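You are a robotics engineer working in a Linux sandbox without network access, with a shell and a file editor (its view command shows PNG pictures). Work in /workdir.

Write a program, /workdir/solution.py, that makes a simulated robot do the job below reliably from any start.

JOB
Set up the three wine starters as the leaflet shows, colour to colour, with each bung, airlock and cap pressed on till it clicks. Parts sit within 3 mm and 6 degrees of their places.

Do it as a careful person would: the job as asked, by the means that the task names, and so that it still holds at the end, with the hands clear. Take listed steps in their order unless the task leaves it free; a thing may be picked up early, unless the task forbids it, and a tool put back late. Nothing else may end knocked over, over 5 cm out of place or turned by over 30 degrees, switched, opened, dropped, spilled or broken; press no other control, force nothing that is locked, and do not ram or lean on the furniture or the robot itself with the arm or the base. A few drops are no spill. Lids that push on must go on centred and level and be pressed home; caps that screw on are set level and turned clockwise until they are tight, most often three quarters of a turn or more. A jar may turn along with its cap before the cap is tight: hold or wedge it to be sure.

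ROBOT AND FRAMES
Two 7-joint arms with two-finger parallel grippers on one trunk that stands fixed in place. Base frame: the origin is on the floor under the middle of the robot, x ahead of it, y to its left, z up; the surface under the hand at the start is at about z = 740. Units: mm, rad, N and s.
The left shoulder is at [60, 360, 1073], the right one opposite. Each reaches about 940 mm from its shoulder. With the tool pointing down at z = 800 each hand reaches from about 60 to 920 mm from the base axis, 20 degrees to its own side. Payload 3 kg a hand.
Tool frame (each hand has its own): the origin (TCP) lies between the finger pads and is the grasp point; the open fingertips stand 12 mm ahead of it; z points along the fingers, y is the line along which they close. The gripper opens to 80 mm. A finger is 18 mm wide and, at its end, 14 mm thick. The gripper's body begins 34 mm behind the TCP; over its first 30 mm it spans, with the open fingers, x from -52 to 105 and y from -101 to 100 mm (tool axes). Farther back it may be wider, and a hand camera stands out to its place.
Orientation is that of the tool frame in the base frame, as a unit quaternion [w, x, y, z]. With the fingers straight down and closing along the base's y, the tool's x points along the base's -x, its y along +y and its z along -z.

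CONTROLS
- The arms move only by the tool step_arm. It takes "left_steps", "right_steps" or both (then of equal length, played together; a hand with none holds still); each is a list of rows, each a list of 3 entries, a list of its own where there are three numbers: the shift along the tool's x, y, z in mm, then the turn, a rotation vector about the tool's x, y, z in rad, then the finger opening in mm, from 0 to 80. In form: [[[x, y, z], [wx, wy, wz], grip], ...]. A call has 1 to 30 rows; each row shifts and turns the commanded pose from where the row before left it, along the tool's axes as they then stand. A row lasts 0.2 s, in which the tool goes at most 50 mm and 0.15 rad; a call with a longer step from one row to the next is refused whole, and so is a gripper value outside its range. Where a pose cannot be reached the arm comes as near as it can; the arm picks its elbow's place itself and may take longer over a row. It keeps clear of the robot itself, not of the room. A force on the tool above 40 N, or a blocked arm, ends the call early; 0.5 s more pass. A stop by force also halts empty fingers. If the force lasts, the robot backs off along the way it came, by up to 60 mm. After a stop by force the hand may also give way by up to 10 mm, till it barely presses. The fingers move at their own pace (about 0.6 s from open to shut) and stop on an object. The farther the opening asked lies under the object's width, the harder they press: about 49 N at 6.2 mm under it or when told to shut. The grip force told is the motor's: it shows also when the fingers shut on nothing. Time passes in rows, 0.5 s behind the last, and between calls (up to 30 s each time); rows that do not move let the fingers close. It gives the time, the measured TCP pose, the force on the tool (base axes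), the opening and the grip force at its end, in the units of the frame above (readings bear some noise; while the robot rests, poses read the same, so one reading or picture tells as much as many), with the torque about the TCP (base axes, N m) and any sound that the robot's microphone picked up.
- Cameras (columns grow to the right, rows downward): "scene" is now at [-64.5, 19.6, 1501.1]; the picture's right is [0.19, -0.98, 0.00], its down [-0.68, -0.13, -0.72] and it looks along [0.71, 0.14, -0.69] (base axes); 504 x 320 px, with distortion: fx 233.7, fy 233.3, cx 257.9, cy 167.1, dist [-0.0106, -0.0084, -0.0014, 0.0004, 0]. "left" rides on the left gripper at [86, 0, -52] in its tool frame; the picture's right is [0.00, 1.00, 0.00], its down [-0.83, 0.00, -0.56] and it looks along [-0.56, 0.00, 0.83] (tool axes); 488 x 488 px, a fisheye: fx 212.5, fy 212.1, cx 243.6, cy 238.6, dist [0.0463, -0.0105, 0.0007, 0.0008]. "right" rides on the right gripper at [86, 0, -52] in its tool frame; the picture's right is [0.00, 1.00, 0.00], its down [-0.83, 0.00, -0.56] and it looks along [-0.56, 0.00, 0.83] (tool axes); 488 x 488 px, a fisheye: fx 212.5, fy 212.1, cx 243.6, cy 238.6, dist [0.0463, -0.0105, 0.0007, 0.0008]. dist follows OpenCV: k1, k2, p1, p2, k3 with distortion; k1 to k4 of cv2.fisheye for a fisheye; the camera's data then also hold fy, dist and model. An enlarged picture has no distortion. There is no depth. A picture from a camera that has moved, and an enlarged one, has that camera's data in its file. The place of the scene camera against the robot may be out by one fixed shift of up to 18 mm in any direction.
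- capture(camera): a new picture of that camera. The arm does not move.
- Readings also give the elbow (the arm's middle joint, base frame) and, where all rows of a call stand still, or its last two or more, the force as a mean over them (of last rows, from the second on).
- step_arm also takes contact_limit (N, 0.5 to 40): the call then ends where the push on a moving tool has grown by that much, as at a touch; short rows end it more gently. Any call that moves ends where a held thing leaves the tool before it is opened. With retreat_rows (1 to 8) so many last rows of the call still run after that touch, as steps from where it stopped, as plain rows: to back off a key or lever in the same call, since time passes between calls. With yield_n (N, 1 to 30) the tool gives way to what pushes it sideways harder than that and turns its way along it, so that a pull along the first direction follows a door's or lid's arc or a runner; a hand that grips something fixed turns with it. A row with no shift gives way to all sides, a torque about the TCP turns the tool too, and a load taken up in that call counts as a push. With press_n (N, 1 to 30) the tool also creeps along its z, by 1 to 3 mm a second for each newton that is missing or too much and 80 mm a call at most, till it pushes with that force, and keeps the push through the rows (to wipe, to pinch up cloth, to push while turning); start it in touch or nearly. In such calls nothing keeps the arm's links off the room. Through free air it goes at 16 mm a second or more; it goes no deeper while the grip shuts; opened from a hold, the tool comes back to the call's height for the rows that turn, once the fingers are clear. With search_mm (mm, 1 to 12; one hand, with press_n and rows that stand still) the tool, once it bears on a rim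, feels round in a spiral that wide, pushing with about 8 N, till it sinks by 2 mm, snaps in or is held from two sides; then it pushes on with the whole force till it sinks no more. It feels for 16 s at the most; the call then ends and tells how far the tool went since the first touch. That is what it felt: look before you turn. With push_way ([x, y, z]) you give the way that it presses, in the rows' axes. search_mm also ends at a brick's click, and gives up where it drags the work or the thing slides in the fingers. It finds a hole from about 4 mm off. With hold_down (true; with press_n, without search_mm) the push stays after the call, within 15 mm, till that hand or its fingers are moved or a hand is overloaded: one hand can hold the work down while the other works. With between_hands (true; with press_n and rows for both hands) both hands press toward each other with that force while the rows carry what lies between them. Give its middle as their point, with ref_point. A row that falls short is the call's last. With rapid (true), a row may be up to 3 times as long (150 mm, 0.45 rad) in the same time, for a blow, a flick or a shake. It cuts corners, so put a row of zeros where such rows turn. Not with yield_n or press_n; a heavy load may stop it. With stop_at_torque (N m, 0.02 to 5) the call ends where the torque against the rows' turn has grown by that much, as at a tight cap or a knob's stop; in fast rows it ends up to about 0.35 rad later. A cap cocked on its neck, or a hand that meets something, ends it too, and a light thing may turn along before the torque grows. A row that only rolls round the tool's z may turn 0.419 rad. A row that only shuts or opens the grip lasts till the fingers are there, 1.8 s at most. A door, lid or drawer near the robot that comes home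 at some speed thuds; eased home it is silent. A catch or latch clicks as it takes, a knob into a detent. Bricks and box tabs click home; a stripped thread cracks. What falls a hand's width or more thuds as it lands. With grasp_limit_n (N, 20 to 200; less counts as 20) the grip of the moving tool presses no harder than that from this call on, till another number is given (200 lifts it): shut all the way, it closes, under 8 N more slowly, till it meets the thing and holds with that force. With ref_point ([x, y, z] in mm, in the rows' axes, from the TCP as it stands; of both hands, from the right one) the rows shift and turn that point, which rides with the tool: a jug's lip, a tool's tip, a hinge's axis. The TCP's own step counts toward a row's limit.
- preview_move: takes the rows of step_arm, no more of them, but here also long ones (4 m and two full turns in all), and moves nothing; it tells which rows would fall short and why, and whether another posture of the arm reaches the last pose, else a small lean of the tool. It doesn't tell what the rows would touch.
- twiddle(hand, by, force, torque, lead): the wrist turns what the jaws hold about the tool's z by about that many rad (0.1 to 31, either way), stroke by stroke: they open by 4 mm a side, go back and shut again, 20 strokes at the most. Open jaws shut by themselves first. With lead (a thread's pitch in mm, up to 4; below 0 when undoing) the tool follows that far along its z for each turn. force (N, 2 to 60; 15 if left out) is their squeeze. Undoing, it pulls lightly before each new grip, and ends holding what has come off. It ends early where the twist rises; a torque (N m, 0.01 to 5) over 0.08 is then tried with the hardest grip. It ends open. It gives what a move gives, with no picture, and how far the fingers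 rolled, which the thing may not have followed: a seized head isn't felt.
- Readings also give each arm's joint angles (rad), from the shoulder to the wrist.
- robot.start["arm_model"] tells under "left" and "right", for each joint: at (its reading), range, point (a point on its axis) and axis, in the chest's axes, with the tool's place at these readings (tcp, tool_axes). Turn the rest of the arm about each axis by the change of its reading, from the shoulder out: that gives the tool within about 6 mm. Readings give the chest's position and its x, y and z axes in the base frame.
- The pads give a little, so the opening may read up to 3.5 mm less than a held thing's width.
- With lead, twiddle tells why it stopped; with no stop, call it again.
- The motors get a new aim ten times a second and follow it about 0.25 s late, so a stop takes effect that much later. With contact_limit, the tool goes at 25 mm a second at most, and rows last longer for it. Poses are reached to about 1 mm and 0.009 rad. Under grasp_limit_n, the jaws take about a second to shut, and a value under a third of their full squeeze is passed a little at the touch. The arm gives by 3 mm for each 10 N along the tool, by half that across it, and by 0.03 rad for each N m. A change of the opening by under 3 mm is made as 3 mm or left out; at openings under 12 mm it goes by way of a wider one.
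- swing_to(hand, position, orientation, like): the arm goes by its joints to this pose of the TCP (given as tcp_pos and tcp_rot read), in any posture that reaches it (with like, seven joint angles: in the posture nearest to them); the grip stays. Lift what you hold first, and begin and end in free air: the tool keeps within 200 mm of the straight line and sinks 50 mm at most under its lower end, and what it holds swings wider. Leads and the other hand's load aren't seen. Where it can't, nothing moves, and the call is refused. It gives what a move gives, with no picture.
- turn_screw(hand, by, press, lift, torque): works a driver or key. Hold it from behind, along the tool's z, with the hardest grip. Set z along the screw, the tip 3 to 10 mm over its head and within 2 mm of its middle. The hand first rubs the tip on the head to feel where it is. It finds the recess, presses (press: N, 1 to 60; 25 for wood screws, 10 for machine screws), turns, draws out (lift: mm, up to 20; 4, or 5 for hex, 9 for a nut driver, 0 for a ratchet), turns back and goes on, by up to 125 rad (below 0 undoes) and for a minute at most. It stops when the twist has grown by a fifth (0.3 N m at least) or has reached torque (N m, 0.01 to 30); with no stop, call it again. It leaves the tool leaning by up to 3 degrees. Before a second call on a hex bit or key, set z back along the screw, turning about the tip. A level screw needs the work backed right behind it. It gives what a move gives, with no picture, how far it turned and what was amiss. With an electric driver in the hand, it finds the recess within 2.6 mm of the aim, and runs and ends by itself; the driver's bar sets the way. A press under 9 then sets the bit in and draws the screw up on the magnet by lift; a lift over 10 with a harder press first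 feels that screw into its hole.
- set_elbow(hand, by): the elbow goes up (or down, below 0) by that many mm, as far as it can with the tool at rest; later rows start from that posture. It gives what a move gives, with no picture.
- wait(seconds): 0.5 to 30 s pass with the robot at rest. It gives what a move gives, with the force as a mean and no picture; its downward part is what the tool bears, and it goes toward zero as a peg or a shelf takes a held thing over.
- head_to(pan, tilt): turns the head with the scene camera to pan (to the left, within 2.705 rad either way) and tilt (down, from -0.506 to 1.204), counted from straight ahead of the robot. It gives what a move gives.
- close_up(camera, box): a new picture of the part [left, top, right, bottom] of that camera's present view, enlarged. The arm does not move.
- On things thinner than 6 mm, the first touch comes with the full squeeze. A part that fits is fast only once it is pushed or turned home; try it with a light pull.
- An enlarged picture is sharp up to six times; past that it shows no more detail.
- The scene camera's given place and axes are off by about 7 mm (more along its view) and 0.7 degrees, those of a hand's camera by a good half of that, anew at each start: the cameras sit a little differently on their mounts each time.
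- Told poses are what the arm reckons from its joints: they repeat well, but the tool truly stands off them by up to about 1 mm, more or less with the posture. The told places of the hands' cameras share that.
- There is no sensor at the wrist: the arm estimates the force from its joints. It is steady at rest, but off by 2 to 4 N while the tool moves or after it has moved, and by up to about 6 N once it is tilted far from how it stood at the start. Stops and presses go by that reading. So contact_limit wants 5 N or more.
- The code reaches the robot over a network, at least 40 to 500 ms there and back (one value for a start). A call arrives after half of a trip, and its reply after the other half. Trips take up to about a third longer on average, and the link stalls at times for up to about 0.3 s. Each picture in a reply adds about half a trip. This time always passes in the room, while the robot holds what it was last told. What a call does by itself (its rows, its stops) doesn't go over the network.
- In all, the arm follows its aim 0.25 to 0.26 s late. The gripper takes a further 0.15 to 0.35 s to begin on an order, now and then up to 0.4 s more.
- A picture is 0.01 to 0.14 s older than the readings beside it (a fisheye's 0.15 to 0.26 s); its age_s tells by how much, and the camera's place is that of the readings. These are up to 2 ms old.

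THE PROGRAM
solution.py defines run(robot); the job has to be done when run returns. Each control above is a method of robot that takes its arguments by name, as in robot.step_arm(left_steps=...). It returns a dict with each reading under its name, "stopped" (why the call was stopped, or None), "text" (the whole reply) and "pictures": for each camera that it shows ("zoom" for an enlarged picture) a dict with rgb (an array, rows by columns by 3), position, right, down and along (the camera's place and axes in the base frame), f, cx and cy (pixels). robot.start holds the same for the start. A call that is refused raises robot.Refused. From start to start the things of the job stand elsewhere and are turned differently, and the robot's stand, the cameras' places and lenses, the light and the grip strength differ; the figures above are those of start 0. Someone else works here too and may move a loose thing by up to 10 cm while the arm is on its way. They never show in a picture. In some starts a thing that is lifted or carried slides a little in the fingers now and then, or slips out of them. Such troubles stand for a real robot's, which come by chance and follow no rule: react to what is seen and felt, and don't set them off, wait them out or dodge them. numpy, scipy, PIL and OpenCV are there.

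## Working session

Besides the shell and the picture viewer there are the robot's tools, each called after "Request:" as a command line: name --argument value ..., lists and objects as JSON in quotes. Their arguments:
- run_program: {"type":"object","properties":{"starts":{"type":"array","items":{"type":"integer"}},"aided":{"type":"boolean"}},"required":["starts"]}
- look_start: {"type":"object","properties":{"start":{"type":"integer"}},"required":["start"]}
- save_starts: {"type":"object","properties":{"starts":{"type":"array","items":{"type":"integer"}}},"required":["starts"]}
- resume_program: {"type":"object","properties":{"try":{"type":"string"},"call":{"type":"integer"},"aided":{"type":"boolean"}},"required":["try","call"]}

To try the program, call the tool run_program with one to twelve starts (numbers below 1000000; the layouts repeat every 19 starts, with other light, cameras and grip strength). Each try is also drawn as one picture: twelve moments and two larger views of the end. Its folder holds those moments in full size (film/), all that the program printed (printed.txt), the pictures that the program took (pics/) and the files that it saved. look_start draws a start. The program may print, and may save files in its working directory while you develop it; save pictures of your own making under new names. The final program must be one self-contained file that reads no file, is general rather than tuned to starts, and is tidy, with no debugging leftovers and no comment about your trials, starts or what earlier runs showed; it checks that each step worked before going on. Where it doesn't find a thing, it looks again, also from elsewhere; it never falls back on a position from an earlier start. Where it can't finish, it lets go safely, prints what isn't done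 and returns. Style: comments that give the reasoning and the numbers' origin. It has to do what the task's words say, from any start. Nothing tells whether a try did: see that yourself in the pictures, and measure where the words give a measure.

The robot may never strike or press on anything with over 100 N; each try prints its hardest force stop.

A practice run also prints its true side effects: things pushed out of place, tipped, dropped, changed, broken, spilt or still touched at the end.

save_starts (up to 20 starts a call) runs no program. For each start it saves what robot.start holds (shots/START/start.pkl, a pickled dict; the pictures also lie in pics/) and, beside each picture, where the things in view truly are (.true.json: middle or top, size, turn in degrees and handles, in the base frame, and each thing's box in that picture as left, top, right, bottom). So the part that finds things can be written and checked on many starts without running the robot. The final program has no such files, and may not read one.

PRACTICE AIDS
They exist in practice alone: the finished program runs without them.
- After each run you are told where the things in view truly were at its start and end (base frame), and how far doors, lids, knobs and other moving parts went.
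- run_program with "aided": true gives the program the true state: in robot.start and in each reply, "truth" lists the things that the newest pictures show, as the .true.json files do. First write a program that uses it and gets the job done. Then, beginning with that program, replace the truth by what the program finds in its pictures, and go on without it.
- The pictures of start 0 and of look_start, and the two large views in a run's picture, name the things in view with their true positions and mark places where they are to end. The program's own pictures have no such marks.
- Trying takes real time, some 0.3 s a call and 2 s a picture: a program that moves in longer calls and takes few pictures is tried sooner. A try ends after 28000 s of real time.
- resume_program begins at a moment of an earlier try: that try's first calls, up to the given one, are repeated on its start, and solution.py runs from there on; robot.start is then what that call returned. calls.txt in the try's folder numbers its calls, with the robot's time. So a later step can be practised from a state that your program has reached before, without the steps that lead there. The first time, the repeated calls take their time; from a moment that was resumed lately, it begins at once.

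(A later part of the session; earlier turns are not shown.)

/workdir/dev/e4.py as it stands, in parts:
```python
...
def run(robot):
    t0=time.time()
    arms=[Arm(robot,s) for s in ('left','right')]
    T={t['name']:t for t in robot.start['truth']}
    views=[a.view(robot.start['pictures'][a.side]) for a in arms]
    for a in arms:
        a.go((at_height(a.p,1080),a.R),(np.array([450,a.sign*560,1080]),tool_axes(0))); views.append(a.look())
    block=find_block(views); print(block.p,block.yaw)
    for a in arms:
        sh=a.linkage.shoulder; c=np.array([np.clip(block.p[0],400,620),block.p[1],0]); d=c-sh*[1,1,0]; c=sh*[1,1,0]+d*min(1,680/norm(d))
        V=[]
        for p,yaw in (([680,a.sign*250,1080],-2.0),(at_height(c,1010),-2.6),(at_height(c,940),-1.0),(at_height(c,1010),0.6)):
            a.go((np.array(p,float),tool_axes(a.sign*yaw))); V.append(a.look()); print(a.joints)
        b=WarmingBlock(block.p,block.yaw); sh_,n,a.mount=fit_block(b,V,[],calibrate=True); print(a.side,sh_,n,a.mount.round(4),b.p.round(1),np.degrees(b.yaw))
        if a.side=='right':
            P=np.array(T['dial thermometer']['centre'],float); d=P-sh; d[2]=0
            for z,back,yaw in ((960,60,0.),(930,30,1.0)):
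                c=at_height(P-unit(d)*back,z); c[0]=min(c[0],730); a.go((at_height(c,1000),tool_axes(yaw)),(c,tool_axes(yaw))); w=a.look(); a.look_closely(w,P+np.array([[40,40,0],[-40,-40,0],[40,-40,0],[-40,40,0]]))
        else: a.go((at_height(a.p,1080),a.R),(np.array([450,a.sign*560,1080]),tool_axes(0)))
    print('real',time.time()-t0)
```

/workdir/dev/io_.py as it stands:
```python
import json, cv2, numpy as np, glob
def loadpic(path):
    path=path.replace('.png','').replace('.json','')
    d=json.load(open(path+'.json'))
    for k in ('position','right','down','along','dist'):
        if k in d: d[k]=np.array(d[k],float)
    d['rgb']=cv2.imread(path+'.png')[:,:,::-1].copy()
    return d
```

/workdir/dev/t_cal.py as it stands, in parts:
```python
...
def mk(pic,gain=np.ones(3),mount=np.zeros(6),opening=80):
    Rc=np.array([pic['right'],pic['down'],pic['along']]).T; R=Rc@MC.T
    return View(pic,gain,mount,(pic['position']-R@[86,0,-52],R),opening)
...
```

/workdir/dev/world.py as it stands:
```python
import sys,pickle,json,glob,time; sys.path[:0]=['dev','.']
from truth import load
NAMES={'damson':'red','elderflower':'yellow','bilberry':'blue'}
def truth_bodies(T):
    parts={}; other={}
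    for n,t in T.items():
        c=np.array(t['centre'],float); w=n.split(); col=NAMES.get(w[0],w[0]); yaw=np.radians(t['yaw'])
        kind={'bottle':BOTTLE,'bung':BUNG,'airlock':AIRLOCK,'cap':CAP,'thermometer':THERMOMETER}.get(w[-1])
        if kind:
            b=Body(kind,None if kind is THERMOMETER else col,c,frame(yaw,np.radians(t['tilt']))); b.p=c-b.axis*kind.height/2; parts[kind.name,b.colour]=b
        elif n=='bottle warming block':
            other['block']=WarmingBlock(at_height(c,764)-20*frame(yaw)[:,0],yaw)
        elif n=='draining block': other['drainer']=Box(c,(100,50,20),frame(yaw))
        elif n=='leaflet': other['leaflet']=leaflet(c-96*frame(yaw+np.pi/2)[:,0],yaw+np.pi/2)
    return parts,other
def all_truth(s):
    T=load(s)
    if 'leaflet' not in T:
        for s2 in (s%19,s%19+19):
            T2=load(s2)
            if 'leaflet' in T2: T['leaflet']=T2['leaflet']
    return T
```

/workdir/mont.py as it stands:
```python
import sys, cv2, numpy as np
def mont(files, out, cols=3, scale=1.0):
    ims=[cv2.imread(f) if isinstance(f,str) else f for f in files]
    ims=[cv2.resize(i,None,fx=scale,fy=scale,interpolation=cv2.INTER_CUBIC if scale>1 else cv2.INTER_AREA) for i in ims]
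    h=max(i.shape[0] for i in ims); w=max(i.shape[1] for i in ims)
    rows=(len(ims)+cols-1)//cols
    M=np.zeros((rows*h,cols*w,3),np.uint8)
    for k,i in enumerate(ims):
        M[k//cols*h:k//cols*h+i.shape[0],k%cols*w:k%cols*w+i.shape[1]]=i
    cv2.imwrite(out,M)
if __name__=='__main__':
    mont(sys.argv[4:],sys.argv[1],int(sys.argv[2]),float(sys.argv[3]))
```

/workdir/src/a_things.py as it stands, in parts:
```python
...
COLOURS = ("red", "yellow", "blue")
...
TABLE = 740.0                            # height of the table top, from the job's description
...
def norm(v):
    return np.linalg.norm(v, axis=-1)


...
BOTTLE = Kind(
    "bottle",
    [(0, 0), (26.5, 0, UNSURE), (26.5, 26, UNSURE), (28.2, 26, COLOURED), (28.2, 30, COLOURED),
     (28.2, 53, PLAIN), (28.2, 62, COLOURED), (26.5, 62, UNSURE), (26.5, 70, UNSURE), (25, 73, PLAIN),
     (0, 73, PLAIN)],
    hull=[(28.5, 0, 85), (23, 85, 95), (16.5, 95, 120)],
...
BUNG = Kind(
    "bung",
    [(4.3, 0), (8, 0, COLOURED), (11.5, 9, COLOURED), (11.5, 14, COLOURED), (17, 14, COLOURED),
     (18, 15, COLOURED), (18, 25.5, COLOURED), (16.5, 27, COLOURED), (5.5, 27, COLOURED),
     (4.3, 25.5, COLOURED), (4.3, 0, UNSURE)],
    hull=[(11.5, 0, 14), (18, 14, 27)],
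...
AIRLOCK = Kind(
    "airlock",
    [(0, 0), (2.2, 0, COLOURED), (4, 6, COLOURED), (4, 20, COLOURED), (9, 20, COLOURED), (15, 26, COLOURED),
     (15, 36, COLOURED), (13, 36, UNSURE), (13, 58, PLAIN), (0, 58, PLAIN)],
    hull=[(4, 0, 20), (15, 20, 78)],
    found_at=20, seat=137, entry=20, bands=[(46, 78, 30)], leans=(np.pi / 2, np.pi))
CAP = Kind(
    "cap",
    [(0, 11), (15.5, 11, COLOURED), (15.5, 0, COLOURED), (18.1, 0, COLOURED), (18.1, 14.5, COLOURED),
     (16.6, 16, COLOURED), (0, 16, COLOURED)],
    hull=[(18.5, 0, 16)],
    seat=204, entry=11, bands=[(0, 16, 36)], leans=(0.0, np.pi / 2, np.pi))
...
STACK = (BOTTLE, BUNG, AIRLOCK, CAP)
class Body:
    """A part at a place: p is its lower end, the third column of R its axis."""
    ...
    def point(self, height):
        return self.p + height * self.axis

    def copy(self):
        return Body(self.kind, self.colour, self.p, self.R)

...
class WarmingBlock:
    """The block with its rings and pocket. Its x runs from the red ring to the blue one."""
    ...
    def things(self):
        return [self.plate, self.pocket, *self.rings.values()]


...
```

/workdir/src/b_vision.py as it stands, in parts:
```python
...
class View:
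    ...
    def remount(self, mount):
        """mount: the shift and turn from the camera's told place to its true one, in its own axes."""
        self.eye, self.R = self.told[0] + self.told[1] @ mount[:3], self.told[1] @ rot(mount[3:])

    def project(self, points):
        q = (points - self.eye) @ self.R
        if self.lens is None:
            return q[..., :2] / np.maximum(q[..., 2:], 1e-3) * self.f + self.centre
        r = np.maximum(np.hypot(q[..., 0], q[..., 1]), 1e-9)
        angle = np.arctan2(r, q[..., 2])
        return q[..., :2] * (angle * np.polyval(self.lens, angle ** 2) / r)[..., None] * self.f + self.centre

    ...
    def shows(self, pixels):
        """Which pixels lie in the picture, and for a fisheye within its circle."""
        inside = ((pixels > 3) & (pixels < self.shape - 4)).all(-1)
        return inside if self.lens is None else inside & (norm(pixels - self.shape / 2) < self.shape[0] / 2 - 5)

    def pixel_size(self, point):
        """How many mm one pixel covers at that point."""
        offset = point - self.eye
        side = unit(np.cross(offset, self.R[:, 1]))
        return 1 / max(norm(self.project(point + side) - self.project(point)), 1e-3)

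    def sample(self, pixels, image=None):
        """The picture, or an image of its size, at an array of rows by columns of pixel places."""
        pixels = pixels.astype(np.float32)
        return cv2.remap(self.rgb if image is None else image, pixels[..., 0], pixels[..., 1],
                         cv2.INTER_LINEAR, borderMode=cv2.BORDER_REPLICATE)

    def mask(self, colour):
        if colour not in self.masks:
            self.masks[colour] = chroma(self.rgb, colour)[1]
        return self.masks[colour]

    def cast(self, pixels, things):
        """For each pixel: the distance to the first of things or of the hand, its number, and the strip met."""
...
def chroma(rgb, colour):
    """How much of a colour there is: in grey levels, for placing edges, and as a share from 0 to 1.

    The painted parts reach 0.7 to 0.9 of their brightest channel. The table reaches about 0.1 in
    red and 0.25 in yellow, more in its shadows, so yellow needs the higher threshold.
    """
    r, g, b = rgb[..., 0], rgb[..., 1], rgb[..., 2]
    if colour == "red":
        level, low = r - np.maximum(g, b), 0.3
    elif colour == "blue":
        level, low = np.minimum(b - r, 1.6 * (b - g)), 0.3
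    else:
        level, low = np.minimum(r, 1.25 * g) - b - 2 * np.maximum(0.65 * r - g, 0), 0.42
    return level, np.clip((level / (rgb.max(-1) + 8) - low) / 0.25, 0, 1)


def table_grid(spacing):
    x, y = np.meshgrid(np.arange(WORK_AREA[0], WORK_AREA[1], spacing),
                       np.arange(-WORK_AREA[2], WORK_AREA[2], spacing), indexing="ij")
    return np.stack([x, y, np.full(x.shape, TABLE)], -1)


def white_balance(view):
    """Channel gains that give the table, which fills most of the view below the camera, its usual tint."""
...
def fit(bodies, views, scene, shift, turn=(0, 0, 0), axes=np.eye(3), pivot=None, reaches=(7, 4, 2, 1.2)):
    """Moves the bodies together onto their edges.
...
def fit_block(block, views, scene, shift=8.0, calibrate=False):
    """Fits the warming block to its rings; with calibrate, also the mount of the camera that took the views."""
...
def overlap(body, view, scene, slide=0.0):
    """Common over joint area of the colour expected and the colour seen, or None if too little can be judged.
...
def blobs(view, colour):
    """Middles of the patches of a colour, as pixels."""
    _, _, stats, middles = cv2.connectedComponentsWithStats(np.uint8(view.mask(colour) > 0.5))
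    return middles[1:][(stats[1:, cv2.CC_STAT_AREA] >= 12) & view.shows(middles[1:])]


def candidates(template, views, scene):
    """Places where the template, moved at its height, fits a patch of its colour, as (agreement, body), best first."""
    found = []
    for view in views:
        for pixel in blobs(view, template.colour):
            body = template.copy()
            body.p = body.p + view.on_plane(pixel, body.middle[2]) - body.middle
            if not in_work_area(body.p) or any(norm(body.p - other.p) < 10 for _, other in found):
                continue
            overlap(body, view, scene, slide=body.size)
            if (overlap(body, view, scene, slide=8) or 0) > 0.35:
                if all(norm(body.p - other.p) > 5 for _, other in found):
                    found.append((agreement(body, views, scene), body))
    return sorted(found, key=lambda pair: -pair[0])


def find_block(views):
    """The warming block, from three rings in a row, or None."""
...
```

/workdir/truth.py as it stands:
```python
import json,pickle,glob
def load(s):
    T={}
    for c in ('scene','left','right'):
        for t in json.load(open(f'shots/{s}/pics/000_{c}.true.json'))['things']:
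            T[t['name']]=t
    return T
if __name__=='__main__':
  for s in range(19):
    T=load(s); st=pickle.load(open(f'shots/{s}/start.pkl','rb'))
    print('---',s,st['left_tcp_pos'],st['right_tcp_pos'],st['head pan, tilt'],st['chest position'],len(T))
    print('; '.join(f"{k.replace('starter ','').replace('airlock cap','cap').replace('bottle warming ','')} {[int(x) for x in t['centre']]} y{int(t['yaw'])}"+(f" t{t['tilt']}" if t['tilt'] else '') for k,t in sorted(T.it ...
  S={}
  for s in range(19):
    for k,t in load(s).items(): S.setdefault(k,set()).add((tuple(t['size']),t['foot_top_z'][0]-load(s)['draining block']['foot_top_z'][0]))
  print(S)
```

View /tmp/a.png

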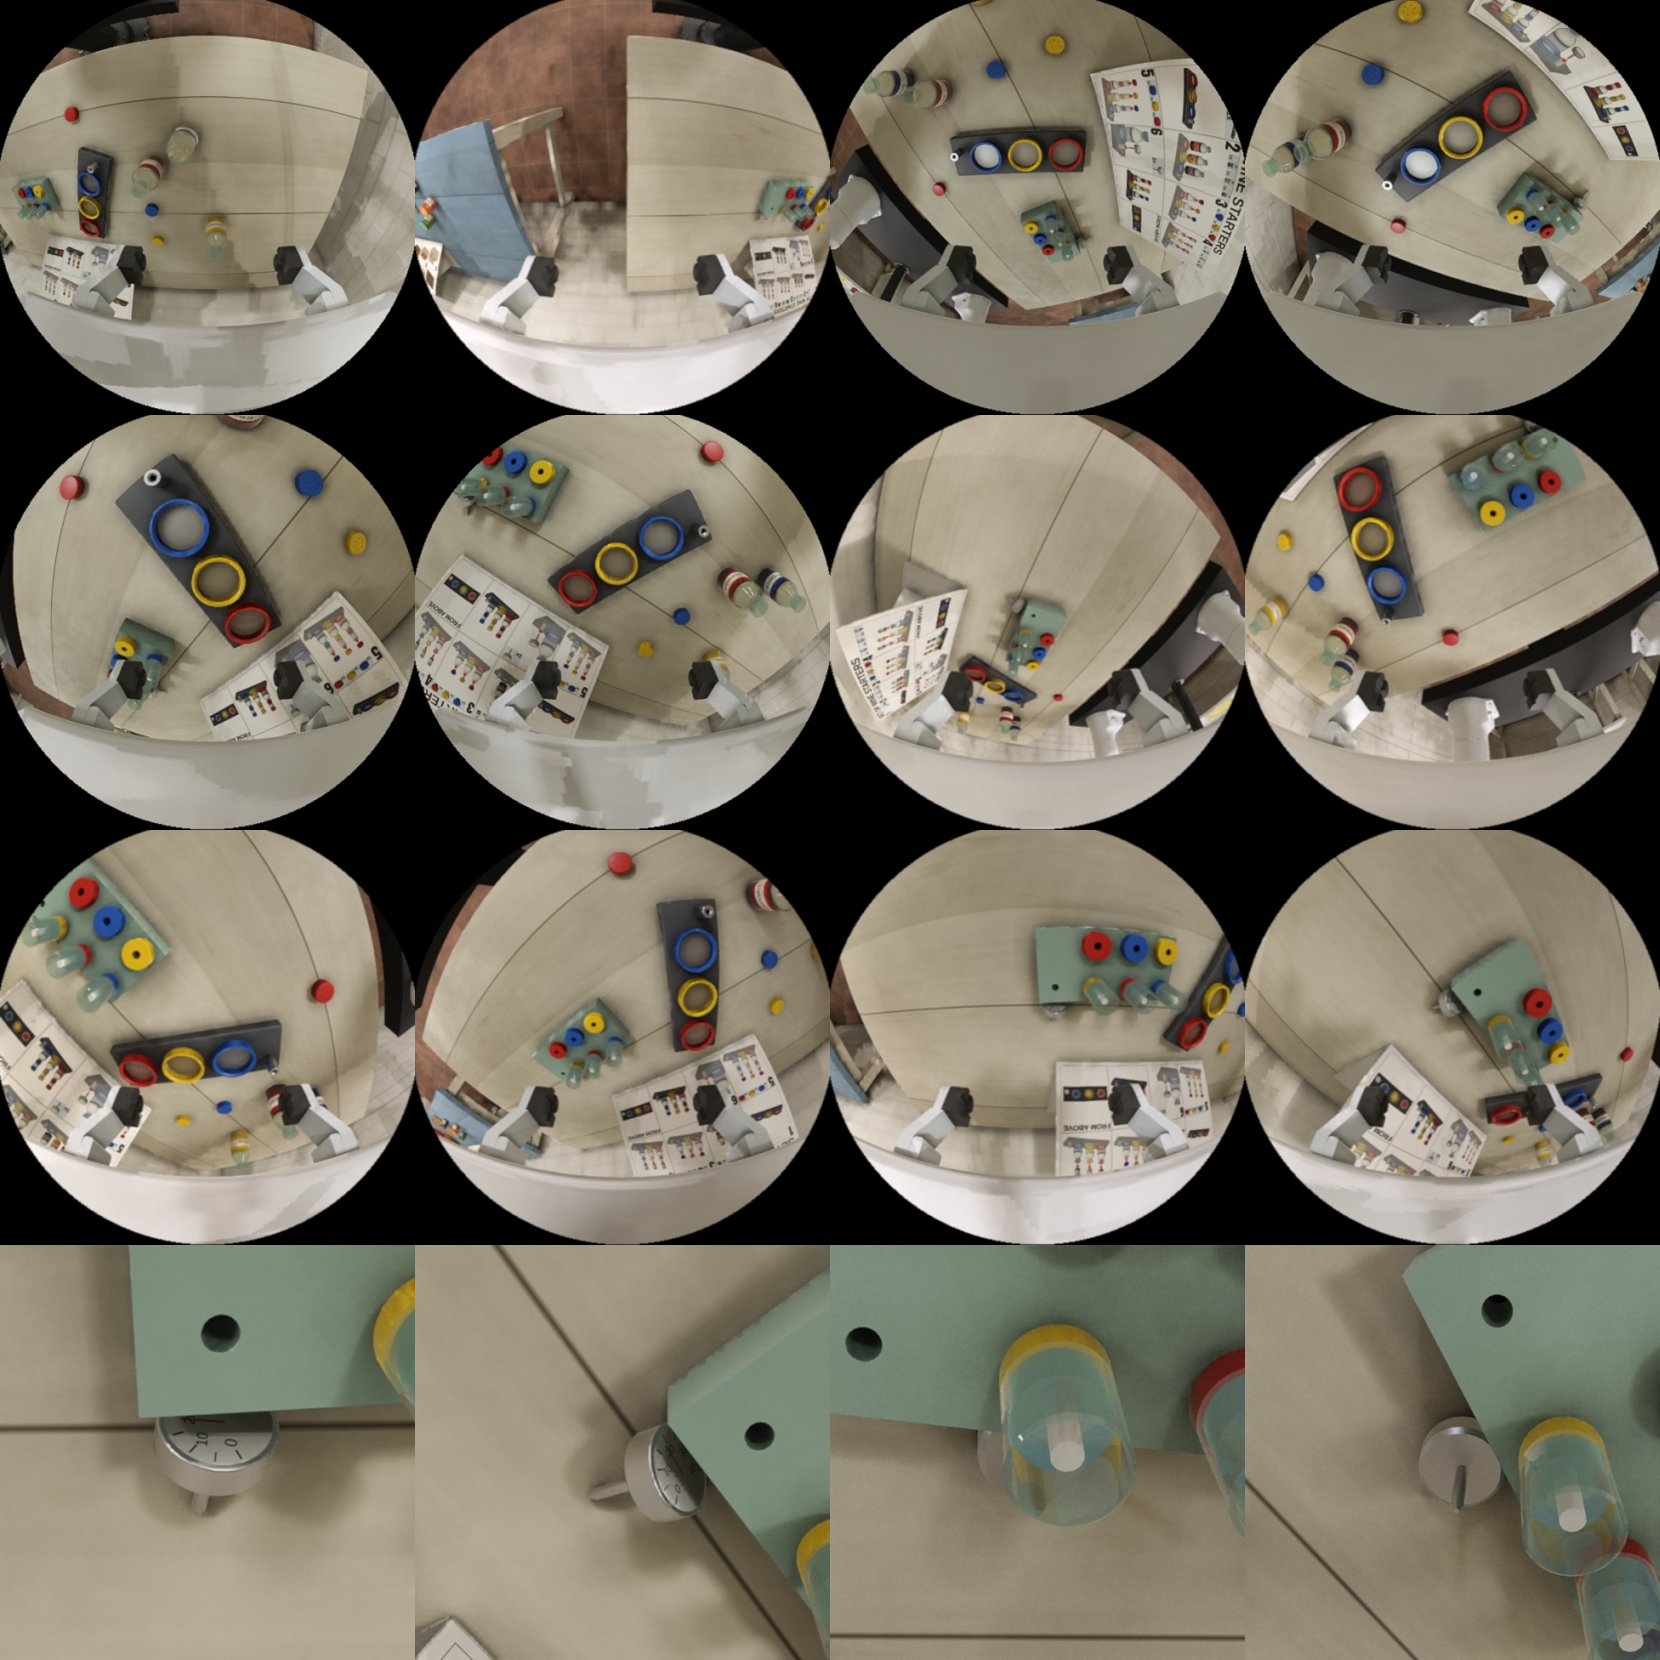

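```bash
cd /workdir; ls -l --time-style=full-iso runs/009_start8/pics/002_left.png runs/009_start8/pics/033_zoom.png runs/009_start5/pics/002_left.png runs/009_start8/film.png runs/009_start5/film.png; cat runs/009_start8/calls.txt | head -20; python3 - <<'E'
s=open('/workdir/dev/e4.py').read()
s=s.replace("560,1080","520,1080").replace("print(a.joints)","pass").replace("((960,60,0.),(930,30,1.0))","((960,0,-1.6),(930,30,1.2))").replace("print('real',time.time()-t0)","print('real',t0,time.time())")
open('/workdir/dev/e4.py','w').write(s)
E
cat src/a_things.py src/b_vision.py src/c_plan.py src/d_arm.py dev/e4.py > solution.py
```

```text
-rw-r--r-- 1 agent agent 1210538 1970-01-01 00:00:00.000000000 +0000 runs/009_start5/film.png
-rw-r--r-- 1 agent agent  349511 1970-01-01 00:00:00.000000000 +0000 runs/009_start5/pics/002_left.png
-rw-r--r-- 1 agent agent 1230049 1970-01-01 00:00:00.000000000 +0000 runs/009_start8/film.png
-rw-r--r-- 1 agent agent  264291 1970-01-01 00:00:00.000000000 +0000 runs/009_start8/pics/002_left.png
-rw-r--r-- 1 agent agent  262870 1970-01-01 00:00:00.000000000 +0000 runs/009_start8/pics/033_zoom.png
1 2.8 s step_arm
2 2.8 s capture
3 7.0 s step_arm
4 7.1 s capture
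5 11.8 s step_arm
6 11.8 s capture
7 14.1 s step_arm
8 14.2 s capture
9 17.8 s step_arm
10 17.9 s capture
11 21.5 s step_arm
12 21.5 s capture
13 25.3 s step_arm
14 29.5 s step_arm
15 29.6 s capture
16 32.6 s step_arm
17 32.6 s capture
18 36.2 s step_arm
19 36.3 s capture
20 39.9 s step_arm
```

Request:
run_program --starts '[22,36,16,20]' --aided true

```text
start 22: the program ran to its end; ended at 56 s after 27 calls; force stops 0; side effects: none; picture: runs/010_start22/film.png
truly, at the start (base frame, mm): bottle warming block middle [469.0, 92.0, 770.0], turned 133.0 degrees; damson starter bottle middle [707.0, 68.0, 800.0], turned 84.0 degrees; elderflower starter bottle middle [554.0, 588.0, 800.0], turned 0.0 degrees; bilberry starter bottle middle [448.0, 369.0, 800.0], turned -150.0 degrees; dial thermometer middle [759.0, -57.0, 758.0], turned 160.0 degrees; red bung middle [450.0, -224.0, 779.0], turned -56.0 degrees; red airlock middle [468.0, -150.0, 799.0], turned -56.0 degrees; red airlock cap middle [535.0, 476.0, 748.0], turned -67.0 degrees; yellow bung middle [392.0, -138.0, 779.0], turned -56.0 degrees; yellow airlock middle [497.0, -193.0, 799.0], turned -56.0 degrees; yellow airlock cap middle [663.0, 277.0, 748.0], turned 129.0 degrees; blue bung middle [421.0, -181.0, 779.0], turned -56.0 degrees; blue airlock middle [439.0, -107.0, 799.0], turned -56.0 degrees; blue airlock cap middle [738.0, 339.0, 748.0], turned -76.0 degrees; draining block middle [459.0, -187.0, 760.0], turned -56.0 degrees; leaflet middle [911.0, 75.0, 873.0], turned -82.0 degrees
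truly, at the end (base frame, mm): bottle warming block middle [469.0, 92.0, 770.0], turned 133.0 degrees; damson starter bottle middle [707.0, 68.0, 800.0], turned 84.0 degrees; elderflower starter bottle middle [554.0, 588.0, 800.0], turned 0.0 degrees; bilberry starter bottle middle [448.0, 369.0, 800.0], turned -150.0 degrees; dial thermometer middle [759.0, -57.0, 758.0], turned 160.0 degrees; red bung middle [450.0, -224.0, 779.0], turned -56.0 degrees; red airlock middle [468.0, -150.0, 799.0], turned -56.0 degrees; red airlock cap middle [535.0, 476.0, 748.0], turned -67.0 degrees; yellow bung middle [392.0, -138.0, 779.0], turned -56.0 degrees; yellow airlock middle [497.0, -193.0, 799.0], turned -56.0 degrees; yellow airlock cap middle [663.0, 277.0, 748.0], turned 129.0 degrees; blue bung middle [421.0, -181.0, 779.0], turned -56.0 degrees; blue airlock middle [439.0, -107.0, 799.0], turned -56.0 degrees; blue airlock cap middle [738.0, 339.0, 748.0], turned -76.0 degrees; leaflet middle [911.0, 75.0, 873.0], turned -82.0 degrees; draining block middle [459.0, -187.0, 760.0], turned -56.0 degrees
[484.63762204  74.77265545 764.        ] 2.3188818463112826
left 0.9299655568312285 1742 [ 9.5000e-02 -4.7595e+00  2.9830e-01 -3.8000e-03  9.0000e-04  2.8000e-03] [481.6  78.1 764. ] 133.0434153575211
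right 0.9528857479387515 1698 [-2.3778e+00  1.3407e+00  4.4722e+00 -2.5000e-03 -8.0000e-04  8.0000e-04] [482.1  77.9 764. ] 132.93353322688347
real 1798441873.562767 1798442012.640788

start 36: the program ran to its end; ended at 53 s after 27 calls; force stops 0; side effects: none; picture: runs/010_start36/film.png
truly, at the start (base frame, mm): bottle warming block middle [425.0, 67.0, 770.0], turned -172.0 degrees; damson starter bottle middle [451.0, 231.0, 800.0], turned 111.0 degrees; elderflower starter bottle middle [722.0, 423.0, 800.0], turned -162.0 degrees; bilberry starter bottle middle [711.0, 167.0, 800.0], turned -91.0 degrees; dial thermometer middle [602.0, 13.0, 758.0], turned 64.0 degrees; red bung middle [581.0, -288.0, 779.0], turned -83.0 degrees; red airlock middle [630.0, -230.0, 799.0], turned -83.0 degrees; red airlock cap middle [607.0, 412.0, 748.0], turned 15.0 degrees; yellow bung middle [569.0, -185.0, 779.0], turned -83.0 degrees; yellow airlock middle [637.0, -281.0, 799.0], turned -83.0 degrees; yellow airlock cap middle [713.0, 66.0, 748.0], turned 177.0 degrees; blue bung middle [575.0, -236.0, 779.0], turned -83.0 degrees; blue airlock middle [624.0, -178.0, 799.0], turned -83.0 degrees; blue airlock cap middle [390.0, 453.0, 748.0], turned 102.0 degrees; draining block middle [606.0, -259.0, 760.0], turned -83.0 degrees; leaflet middle [918.0, 26.0, 873.0], turned -93.0 degrees
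truly, at the end (base frame, mm): bottle warming block middle [425.0, 67.0, 770.0], turned -172.0 degrees; damson starter bottle middle [451.0, 231.0, 800.0], turned 111.0 degrees; elderflower starter bottle middle [722.0, 423.0, 800.0], turned -162.0 degrees; bilberry starter bottle middle [711.0, 167.0, 800.0], turned -91.0 degrees; dial thermometer middle [602.0, 13.0, 758.0], turned 64.0 degrees; red bung middle [581.0, -288.0, 779.0], turned -83.0 degrees; red airlock middle [630.0, -230.0, 799.0], turned -83.0 degrees; red airlock cap middle [607.0, 412.0, 748.0], turned 15.0 degrees; yellow bung middle [569.0, -185.0, 779.0], turned -83.0 degrees; yellow airlock middle [637.0, -281.0, 799.0], turned -83.0 degrees; yellow airlock cap middle [713.0, 66.0, 748.0], turned 177.0 degrees; blue bung middle [575.0, -236.0, 779.0], turned -83.0 degrees; blue airlock middle [624.0, -178.0, 799.0], turned -83.0 degrees; blue airlock cap middle [390.0, 453.0, 748.0], turned 102.0 degrees; draining block middle [606.0, -259.0, 760.0], turned -83.0 degrees; leaflet middle [918.0, 26.0, 873.0], turned -93.0 degrees
[444.51715165  71.48384069 764.        ] -3.0318061901231377
left 0.9398148148148148 1728 [-1.4990e+00  6.4470e-01 -1.8706e+00  4.0000e-04  3.1000e-03 -3.0000e-04] [444.2  67.5 764. ] -172.55464835848494
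right 0.9739130434782609 1725 [ 0.2771 -0.8595  2.008  -0.0056 -0.0052  0.0046] [443.2  68.8 764. ] -172.504051851153
real 1798441872.0751188 1798442005.8266518

start 16: the program ran to its end; ended at 65 s after 27 calls; force stops 0; side effects: none; picture: runs/010_start16/film.png
truly, at the start (base frame, mm): bottle warming block middle [588.0, 17.0, 770.0], turned -3.0 degrees; damson starter bottle middle [825.0, 98.0, 800.0], turned 8.0 degrees; elderflower starter bottle middle [779.0, 269.0, 800.0], turned -104.0 degrees; bilberry starter bottle middle [627.0, 326.0, 800.0], turned -22.0 degrees; dial thermometer middle [636.0, -550.0, 758.0], turned 46.0 degrees; red bung middle [552.0, -327.0, 779.0], turned -61.0 degrees; red airlock middle [577.0, -254.0, 799.0], turned -61.0 degrees; red airlock cap middle [610.0, 238.0, 748.0], turned 167.0 degrees; yellow bung middle [503.0, -236.0, 779.0], turned -61.0 degrees; yellow airlock middle [602.0, -300.0, 799.0], turned -61.0 degrees; yellow airlock cap middle [729.0, -141.0, 748.0], turned -15.0 degrees; blue bung middle [527.0, -281.0, 779.0], turned -61.0 degrees; blue airlock middle [552.0, -209.0, 799.0], turned -61.0 degrees; blue airlock cap middle [659.0, -130.0, 748.0], turned 31.0 degrees; draining block middle [565.0, -291.0, 760.0], turned -61.0 degrees
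truly, at the end (base frame, mm): bottle warming block middle [588.0, 17.0, 770.0], turned -3.0 degrees; damson starter bottle middle [825.0, 98.0, 800.0], turned 8.0 degrees; elderflower starter bottle middle [779.0, 269.0, 800.0], turned -104.0 degrees; bilberry starter bottle middle [627.0, 326.0, 800.0], turned -22.0 degrees; dial thermometer middle [636.0, -550.0, 758.0], turned 46.0 degrees; red bung middle [552.0, -327.0, 779.0], turned -61.0 degrees; red airlock middle [577.0, -254.0, 799.0], turned -61.0 degrees; red airlock cap middle [610.0, 238.0, 748.0], turned 167.0 degrees; yellow bung middle [503.0, -236.0, 779.0], turned -61.0 degrees; yellow airlock middle [602.0, -300.0, 799.0], turned -61.0 degrees; yellow airlock cap middle [729.0, -141.0, 748.0], turned -15.0 degrees; blue bung middle [527.0, -281.0, 779.0], turned -61.0 degrees; blue airlock middle [552.0, -209.0, 799.0], turned -61.0 degrees; blue airlock cap middle [659.0, -130.0, 748.0], turned 31.0 degrees; draining block middle [565.0, -291.0, 760.0], turned -61.0 degrees
[564.39573978  11.73938245 764.        ] -0.04788558638061162
left 0.9777173913043479 1840 [ 2.91420e+00 -3.80590e+00  1.09447e+01 -1.38000e-02  4.40000e-03
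 -3.30000e-03] [569.1  18.6 764. ] -2.8560222892591467
right 0.9903299203640501 1758 [ 3.1807e+00 -1.5716e+00  2.7472e+00 -4.6000e-03  4.3000e-03 -8.0000e-04] [569.1  17.7 764. ] -2.951817825507717
real 1798441872.2394662 1798442031.0165467

start 20: the program ran to its end; ended at 56 s after 27 calls; force stops 0; side effects: none; picture: runs/010_start20/film.png
truly, at the start (base frame, mm): bottle warming block middle [506.0, 65.0, 770.0], turned 7.0 degrees; damson starter bottle middle [774.0, 186.0, 800.0], turned -7.0 degrees; elderflower starter bottle middle [565.0, 384.0, 800.0], turned 59.0 degrees; bilberry starter bottle middle [645.0, 210.0, 800.0], turned 110.0 degrees; dial thermometer middle [449.0, -49.0, 764.0], turned -89.0 degrees; red bung middle [547.0, -352.0, 779.0], turned -96.0 degrees; red airlock middle [608.0, -306.0, 799.0], turned -96.0 degrees; red airlock cap middle [551.0, 234.0, 748.0], turned 96.0 degrees; yellow bung middle [558.0, -249.0, 779.0], turned -96.0 degrees; yellow airlock middle [603.0, -358.0, 799.0], turned -96.0 degrees; yellow airlock cap middle [697.0, -59.0, 748.0], turned -71.0 degrees; blue bung middle [553.0, -301.0, 779.0], turned -96.0 degrees; blue airlock middle [614.0, -255.0, 799.0], turned -96.0 degrees; blue airlock cap middle [697.0, 379.0, 748.0], turned -59.0 degrees; draining block middle [578.0, -329.0, 760.0], turned -96.0 degrees
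truly, at the end (base frame, mm): bottle warming block middle [506.0, 65.0, 770.0], turned 7.0 degrees; damson starter bottle middle [774.0, 186.0, 800.0], turned -7.0 degrees; elderflower starter bottle middle [565.0, 384.0, 800.0], turned 59.0 degrees; bilberry starter bottle middle [645.0, 210.0, 800.0], turned 110.0 degrees; dial thermometer middle [449.0, -49.0, 764.0], turned -89.0 degrees; red bung middle [547.0, -352.0, 779.0], turned -96.0 degrees; red airlock middle [608.0, -306.0, 799.0], turned -96.0 degrees; red airlock cap middle [551.0, 234.0, 748.0], turned 96.0 degrees; yellow bung middle [558.0, -249.0, 779.0], turned -96.0 degrees; yellow airlock middle [603.0, -358.0, 799.0], turned -96.0 degrees; yellow airlock cap middle [697.0, -59.0, 748.0], turned -71.0 degrees; blue bung middle [553.0, -301.0, 779.0], turned -96.0 degrees; blue airlock middle [614.0, -255.0, 799.0], turned -96.0 degrees; blue airlock cap middle [697.0, 379.0, 748.0], turned -59.0 degrees; draining block middle [578.0, -329.0, 760.0], turned -96.0 degrees
[482.76326757  59.04901996 764.        ] 0.11830696311062001
left 0.9193370165745857 1810 [-5.6890e-01 -3.0370e-01  8.8272e+00 -3.1000e-03  9.0000e-03 -4.0000e-03] [487.2  62.4 764. ] 6.900792053071999
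right 0.9548872180451128 1729 [ 4.4989e+00 -1.0593e+00  2.0796e+00  3.2000e-03  2.9000e-03  5.5000e-03] [486.4  61.6 764. ] 6.772439234354693
real 1798441873.384286 1798442012.4848254
```

```bash
cd /workdir; cat > dev/sv.py <<'E'
import sys,os; sys.path[:0]=['dev','.']
exec(open('dev/t_cal.py').read().split("if __name__")[0]); exec(open('src/c_plan.py').read()+open('dev/world.py').read())
from mont import mont
np.set_printoptions(linewidth=200,precision=2,suppress=True)
RUNS=['009_start8','009_start5','010_start22','010_start36','010_start16','010_start20']
def survey(run):
    d=f'runs/{run}/pics/'; fs=sorted(os.path.basename(f)[:-4] for f in glob.glob(d+'*.png') if 'scene' not in f)
    cache=f'/tmp/cal_{run}.pkl'; V={}
    g={s:white_balance(mk(loadpic(d+'000_'+s))) for s in ('left','right')}
    for f in fs: V[f]=mk(loadpic(d+f),g['left' if 'left' in f else 'right'])
    L=[V[f] for f in fs if 'left' in f]; R=[V[f] for f in fs if 'right' in f]; Z=[V[f] for f in fs if 'zoom' in f]
    if not os.path.exists(cache):
        blk=find_block(L[:2]+R[:2]); ms=[]
        for W in (L[2:6],R[2:6]): ms.append(fit_block(blk,W,[],calibrate=True)[2])
        pickle.dump((ms,blk.p,blk.yaw),open(cache,'wb'))
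    ms,p,yaw=pickle.load(open(cache,'rb'))
    for v in L: v.remount(ms[0])
    for v in R+Z: v.remount(ms[1])
    T=all_truth(int(run.split('start')[1]))
    return L[:6]+R[:6],R[6:],Z,WarmingBlock(p,yaw),T
E
cat > dev/t_inv.py <<'E'
exec(open('dev/sv.py').read())
for run in RUNS:
    V,_,_,blk,T=survey(run); parts,o=truth_bodies(T); t0=time.time(); out=[]
    for kind in STACK:
        for c in COLOURS:
            F=candidates(Body(kind,c,(0,0,TABLE+kind.found_at)),V,blk.things())
            tr=parts[kind.name,c]; good=[(s,b) for s,b in F if norm(b.p-tr.p)<12]; bad=[s for s,b in F if norm(b.p-tr.p)>=12]
            out.append(f"{c[0]}{kind.name[:3]} {good[0][0] if good else 0:.2f}({norm(good[0][1].p-tr.p) if good else 0:.0f})/{max(bad or [0]):.2f}")
    print(run,f'{time.time()-t0:.0f}s',' '.join(out))
E
python3 dev/t_inv.py
```

```text
009_start8 6s rbot 0.53(3)/0.07 ybot 0.55(2)/0.13 bbot 0.17(2)/0.00 rbun 0.86(2)/0.29 ybun 0.80(4)/0.44 bbun 0.85(2)/0.33 rair 0.34(2)/0.38 yair 0.37(3)/0.40 bair 0.50(2)/0.34 rcap 0.82(2)/0.40 ycap 0.85(2)/0.58 bcap 0.80(2)/0.41
009_start5 5s rbot 0.51(2)/0.00 ybot 0.59(3)/0.00 bbot 0.34(1)/0.00 rbun 0.79(1)/0.37 ybun 0.77(7)/0.39 bbun 0.78(1)/0.35 rair 0.15(2)/0.40 yair 0.29(3)/0.35 bair 0.38(2)/0.39 rcap 0.82(2)/0.35 ycap 0.79(1)/0.50 bcap 0.78(2)/0.42
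010_start22 5s rbot 0.53(3)/0.08 ybot 0.55(6)/0.34 bbot 0.00(0)/0.00 rbun 0.83(1)/0.27 ybun 0.85(2)/0.38 bbun 0.70(1)/0.34 rair 0.32(2)/0.38 yair 0.44(2)/0.37 bair 0.25(2)/0.34 rcap 0.81(2)/0.31 ycap 0.87(1)/0.50 bcap 0.73(3)/0.34
010_start36 5s rbot 0.48(1)/0.24 ybot 0.54(2)/0.23 bbot 0.33(2)/0.00 rbun 0.74(4)/0.38 ybun 0.83(2)/0.37 bbun 0.76(4)/0.36 rair 0.37(2)/0.41 yair 0.35(5)/0.35 bair 0.46(1)/0.38 rcap 0.84(2)/0.31 ycap 0.87(1)/0.52 bcap 0.69(1)/0.33
010_start16 7s rbot 0.53(5)/0.16 ybot 0.57(3)/0.23 bbot 0.37(4)/0.00 rbun 0.68(5)/0.42 ybun 0.78(4)/0.40 bbun 0.74(3)/0.34 rair 0.24(2)/0.40 yair 0.27(3)/0.38 bair 0.30(1)/0.31 rcap 0.87(1)/0.29 ycap 0.82(3)/0.51 bcap 0.76(3)/0.34
010_start20 6s rbot 0.59(1)/0.33 ybot 0.57(1)/0.02 bbot 0.36(3)/0.25 rbun 0.76(2)/0.42 ybun 0.79(4)/0.46 bbun 0.81(1)/0.33 rair 0.25(4)/0.47 yair 0.35(1)/0.38 bair 0.43(1)/0.44 rcap 0.89(1)/0.41 ycap 0.85(3)/0.49 bcap 0.73(2)/0.40
```

```bash
cd /workdir; cat > dev/t_m.py <<'E'
exec(open('dev/sv.py').read())
ims=[]
for run,key in (('010_start22',('bottle','blue')),('009_start8',('bottle','blue')),('009_start5',('airlock','red'))):
    V,_,_,blk,T=survey(run); parts,o=truth_bodies(T); b=parts[key]; row=[[],[]]
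    for v in V:
        px=v.project(b.point(40)); h=int(45/v.pixel_size(b.middle))
        g=px+np.stack(np.meshgrid(*[np.linspace(-h,h,140)]*2),-1)
        im=np.uint8(np.clip(v.sample(g),0,255))[:,:,::-1].copy(); m=cv2.cvtColor(np.uint8(255*v.sample(g,v.mask(b.colour))),cv2.COLOR_GRAY2BGR)
        s=overlap(b,v,[]); cv2.putText(m,'%.2f'%s if s is not None else '-',(2,12),0,.45,(0,255,0))
        row[0].append(im); row[1].append(m)
    ims+=row[0]+row[1]
mont(ims,'/tmp/a.png',12)
E
python3 dev/t_m.py
```

```text
(no output)
```

View /tmp/a.png

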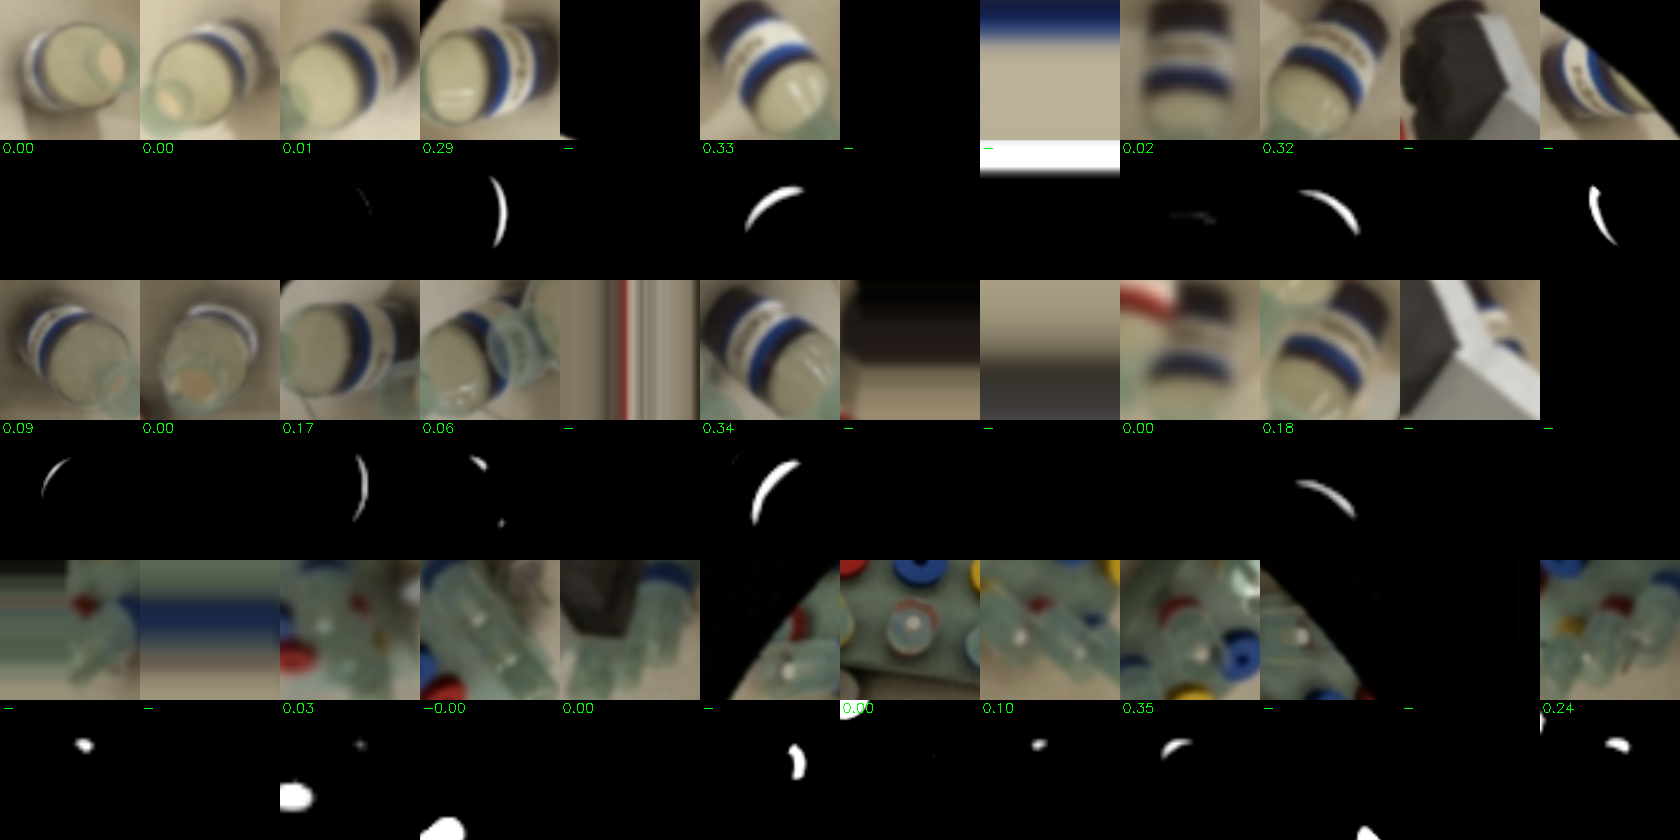

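```bash
cd /workdir; python3 - <<'E'
s=open('src/b_vision.py').read()
s=s.replace("level, low = r - np.maximum(g, b), 0.3","level, low = r - np.maximum(g, b), 0.22").replace("1.6 * (b - g)), 0.3","1.6 * (b - g)), 0.17")
s=s.replace("if (overlap(body, view, scene, slide=8) or 0) > 0.35:","if (overlap(body, view, scene, slide=8) or 0) > 0.2:").replace("cv2.CC_STAT_AREA] >= 12","cv2.CC_STAT_AREA] >= 8")
open('src/b_vision.py','w').write(s)
E
cat > dev/t_inv.py <<'E'
exec(open('dev/sv.py').read())
for run in RUNS:
    V,_,_,blk,T=survey(run); parts,o=truth_bodies(T); t0=time.time(); out=[]; scene=blk.things()
    for kind in (BUNG,CAP,BOTTLE,AIRLOCK):
        for c in COLOURS:
            F=candidates(Body(kind,c,(0,0,TABLE+kind.found_at)),V,scene)
            tr=parts[kind.name,c]; good=[(s,b) for s,b in F if norm(b.p-tr.p)<12]; bad=[s for s,b in F if norm(b.p-tr.p)>=12]
            b=F[0][1]; sh,n=fit([b],V,scene+[o['drainer']],(5,5,0)); scene.append(b)
            out.append(f"{c[0]}{kind.name[:3]} {good[0][0] if good else 0:.2f}/{max(bad or [0]):.2f}({norm(b.p-tr.p):.1f},{sh:.1f})".replace('0.','.'))
    print(run,f'{time.time()-t0:.0f}s',' '.join(out))
E
python3 dev/t_inv.py
```

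```text
009_start8 10s rbun .82/.35(1.2,.9) ybun .80/.44(1.2,1.0) bbun .79/.35(1.1,.9) rcap .86/.32(1.3,.9) ycap .85/.58(1.1,1.0) bcap .87/.13(1.5,1.0) rbot .58/.21(.7,.5) ybot .55/.18(1.4,.6) bbot .37/.23(.5,.2) rair .43/.27(1.1,.4) yair .40/.16(.8,.6) bair .63/.16(1.3,.6)
009_start5 8s rbun .75/.39(.9,1.0) ybun .77/.39(2.2,1.0) bbun .78/.38(1.0,.9) rcap .76/.30(1.1,.9) ycap .79/.50(1.0,.7) bcap .84/.17(.9,.9) rbot .57/.07(1.2,.4) ybot .59/.09(.5,.5) bbot .37/.27(.8,.3) rair .22/.19(.8,.2) yair .41/.38(2.0,.3) bair .55/.07(1.3,.6)
010_start22 9s rbun .83/.42(.5,.9) ybun .85/.38(1.2,.8) bbun .78/.42(.8,.9) rcap .85/.30(.9,1.0) ycap .87/.50(.6,1.0) bcap .81/.15(.8,1.0) rbot .60/.20(1.0,.5) ybot .55/.34(3.1,.6) bbot .32/.19(2.2,.2) rair .50/.17(.8,.6) yair .45/.13(.7,.6) bair .54/.08(1.2,.6)
010_start36 8s rbun .82/.40(1.3,1.0) ybun .83/.37(1.4,1.0) bbun .81/.34(1.5,1.0) rcap .87/.30(1.5,1.0) ycap .87/.52(1.8,.9) bcap .80/.17(1.8,.9) rbot .54/.20(1.6,.4) ybot .54/.16(1.6,.5) bbot .49/.26(2.3,.3) rair .45/.27(1.3,.4) yair .39/.14(1.8,.5) bair .59/.08(1.0,.7)
010_start16 9s rbun .76/.44(.6,.8) ybun .78/.40(.8,1.0) bbun .79/.50(.9,.8) rcap .89/.41(.3,1.0) ycap .82/.51(.3,.9) bcap .82/.21(.2,1.0) rbot .64/.11(.6,.6) ybot .57/.10(1.3,.5) bbot .53/.20(1.4,.3) rair .35/.23(1.1,.4) yair .30/.15(.1,.4) bair .49/.11(.5,.6)
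010_start20 9s rbun .75/.44(1.2,1.0) ybun .79/.46(1.1,1.0) bbun .79/.34(1.3,1.0) rcap .91/.41(.3,1.0) ycap .85/.45(.8,1.0) bcap .81/.43(.2,.9) rbot .65/.19(.9,.5) ybot .57/.15(.7,.5) bbot .51/.24(1.4,.3) rair .40/.28(1.3,.5) yair .44/.16(1.3,.5) bair .53/.13(1.2,.7)
```

```bash
cd /workdir; cat > dev/t_l.py <<'E'
exec(open('dev/sv.py').read())
ims=[]
for run,idx in (('010_start22',(2,3,5,8)),('010_start36',(2,6,8,11))):
    V,_,_,blk,T=survey(run); parts,o=truth_bodies(T); L=o['leaflet']
    t=np.linspace(-1,1,40); E=np.vstack([np.c_[-np.ones(40),t,np.full(40,s)] for s in (-1,1)]+[np.c_[-np.ones(40),np.full(40,s),t] for s in (-1,1)])*L.half@L.R.T+L.middle
    for i in idx:
        v=V[i]; im=np.uint8(np.clip(v.rgb,0,255))[:,:,::-1].copy()
        for u in v.project(E): cv2.circle(im,(int(u[0]+.5),int(u[1]+.5)),1,(255,0,255),-1)
        ims.append(im)
    g=table_grid(3); S=np.zeros(g.shape[:2]); N=S.copy()
    for v in V:
        px=v.project(g); rgb=v.sample(px); ok=v.shows(px)&(v.cast(px.reshape(-1,2),[])[1]<0).reshape(S.shape)
        S+=ok*np.log((rgb[...,2]+5)/(rgb[...,0]+5)); N+=ok
    cv2.imwrite(f'/tmp/o{run}.png',np.uint8(np.clip((S/np.maximum(N,1)+.45)*500,0,255)))
mont(ims,'/tmp/a.png',4,.9); mont(['/tmp/o010_start22.png','/tmp/o010_start36.png'],'/tmp/b.png',2,1.5)
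E
python3 dev/t_l.py
```

```text
(no output)
```

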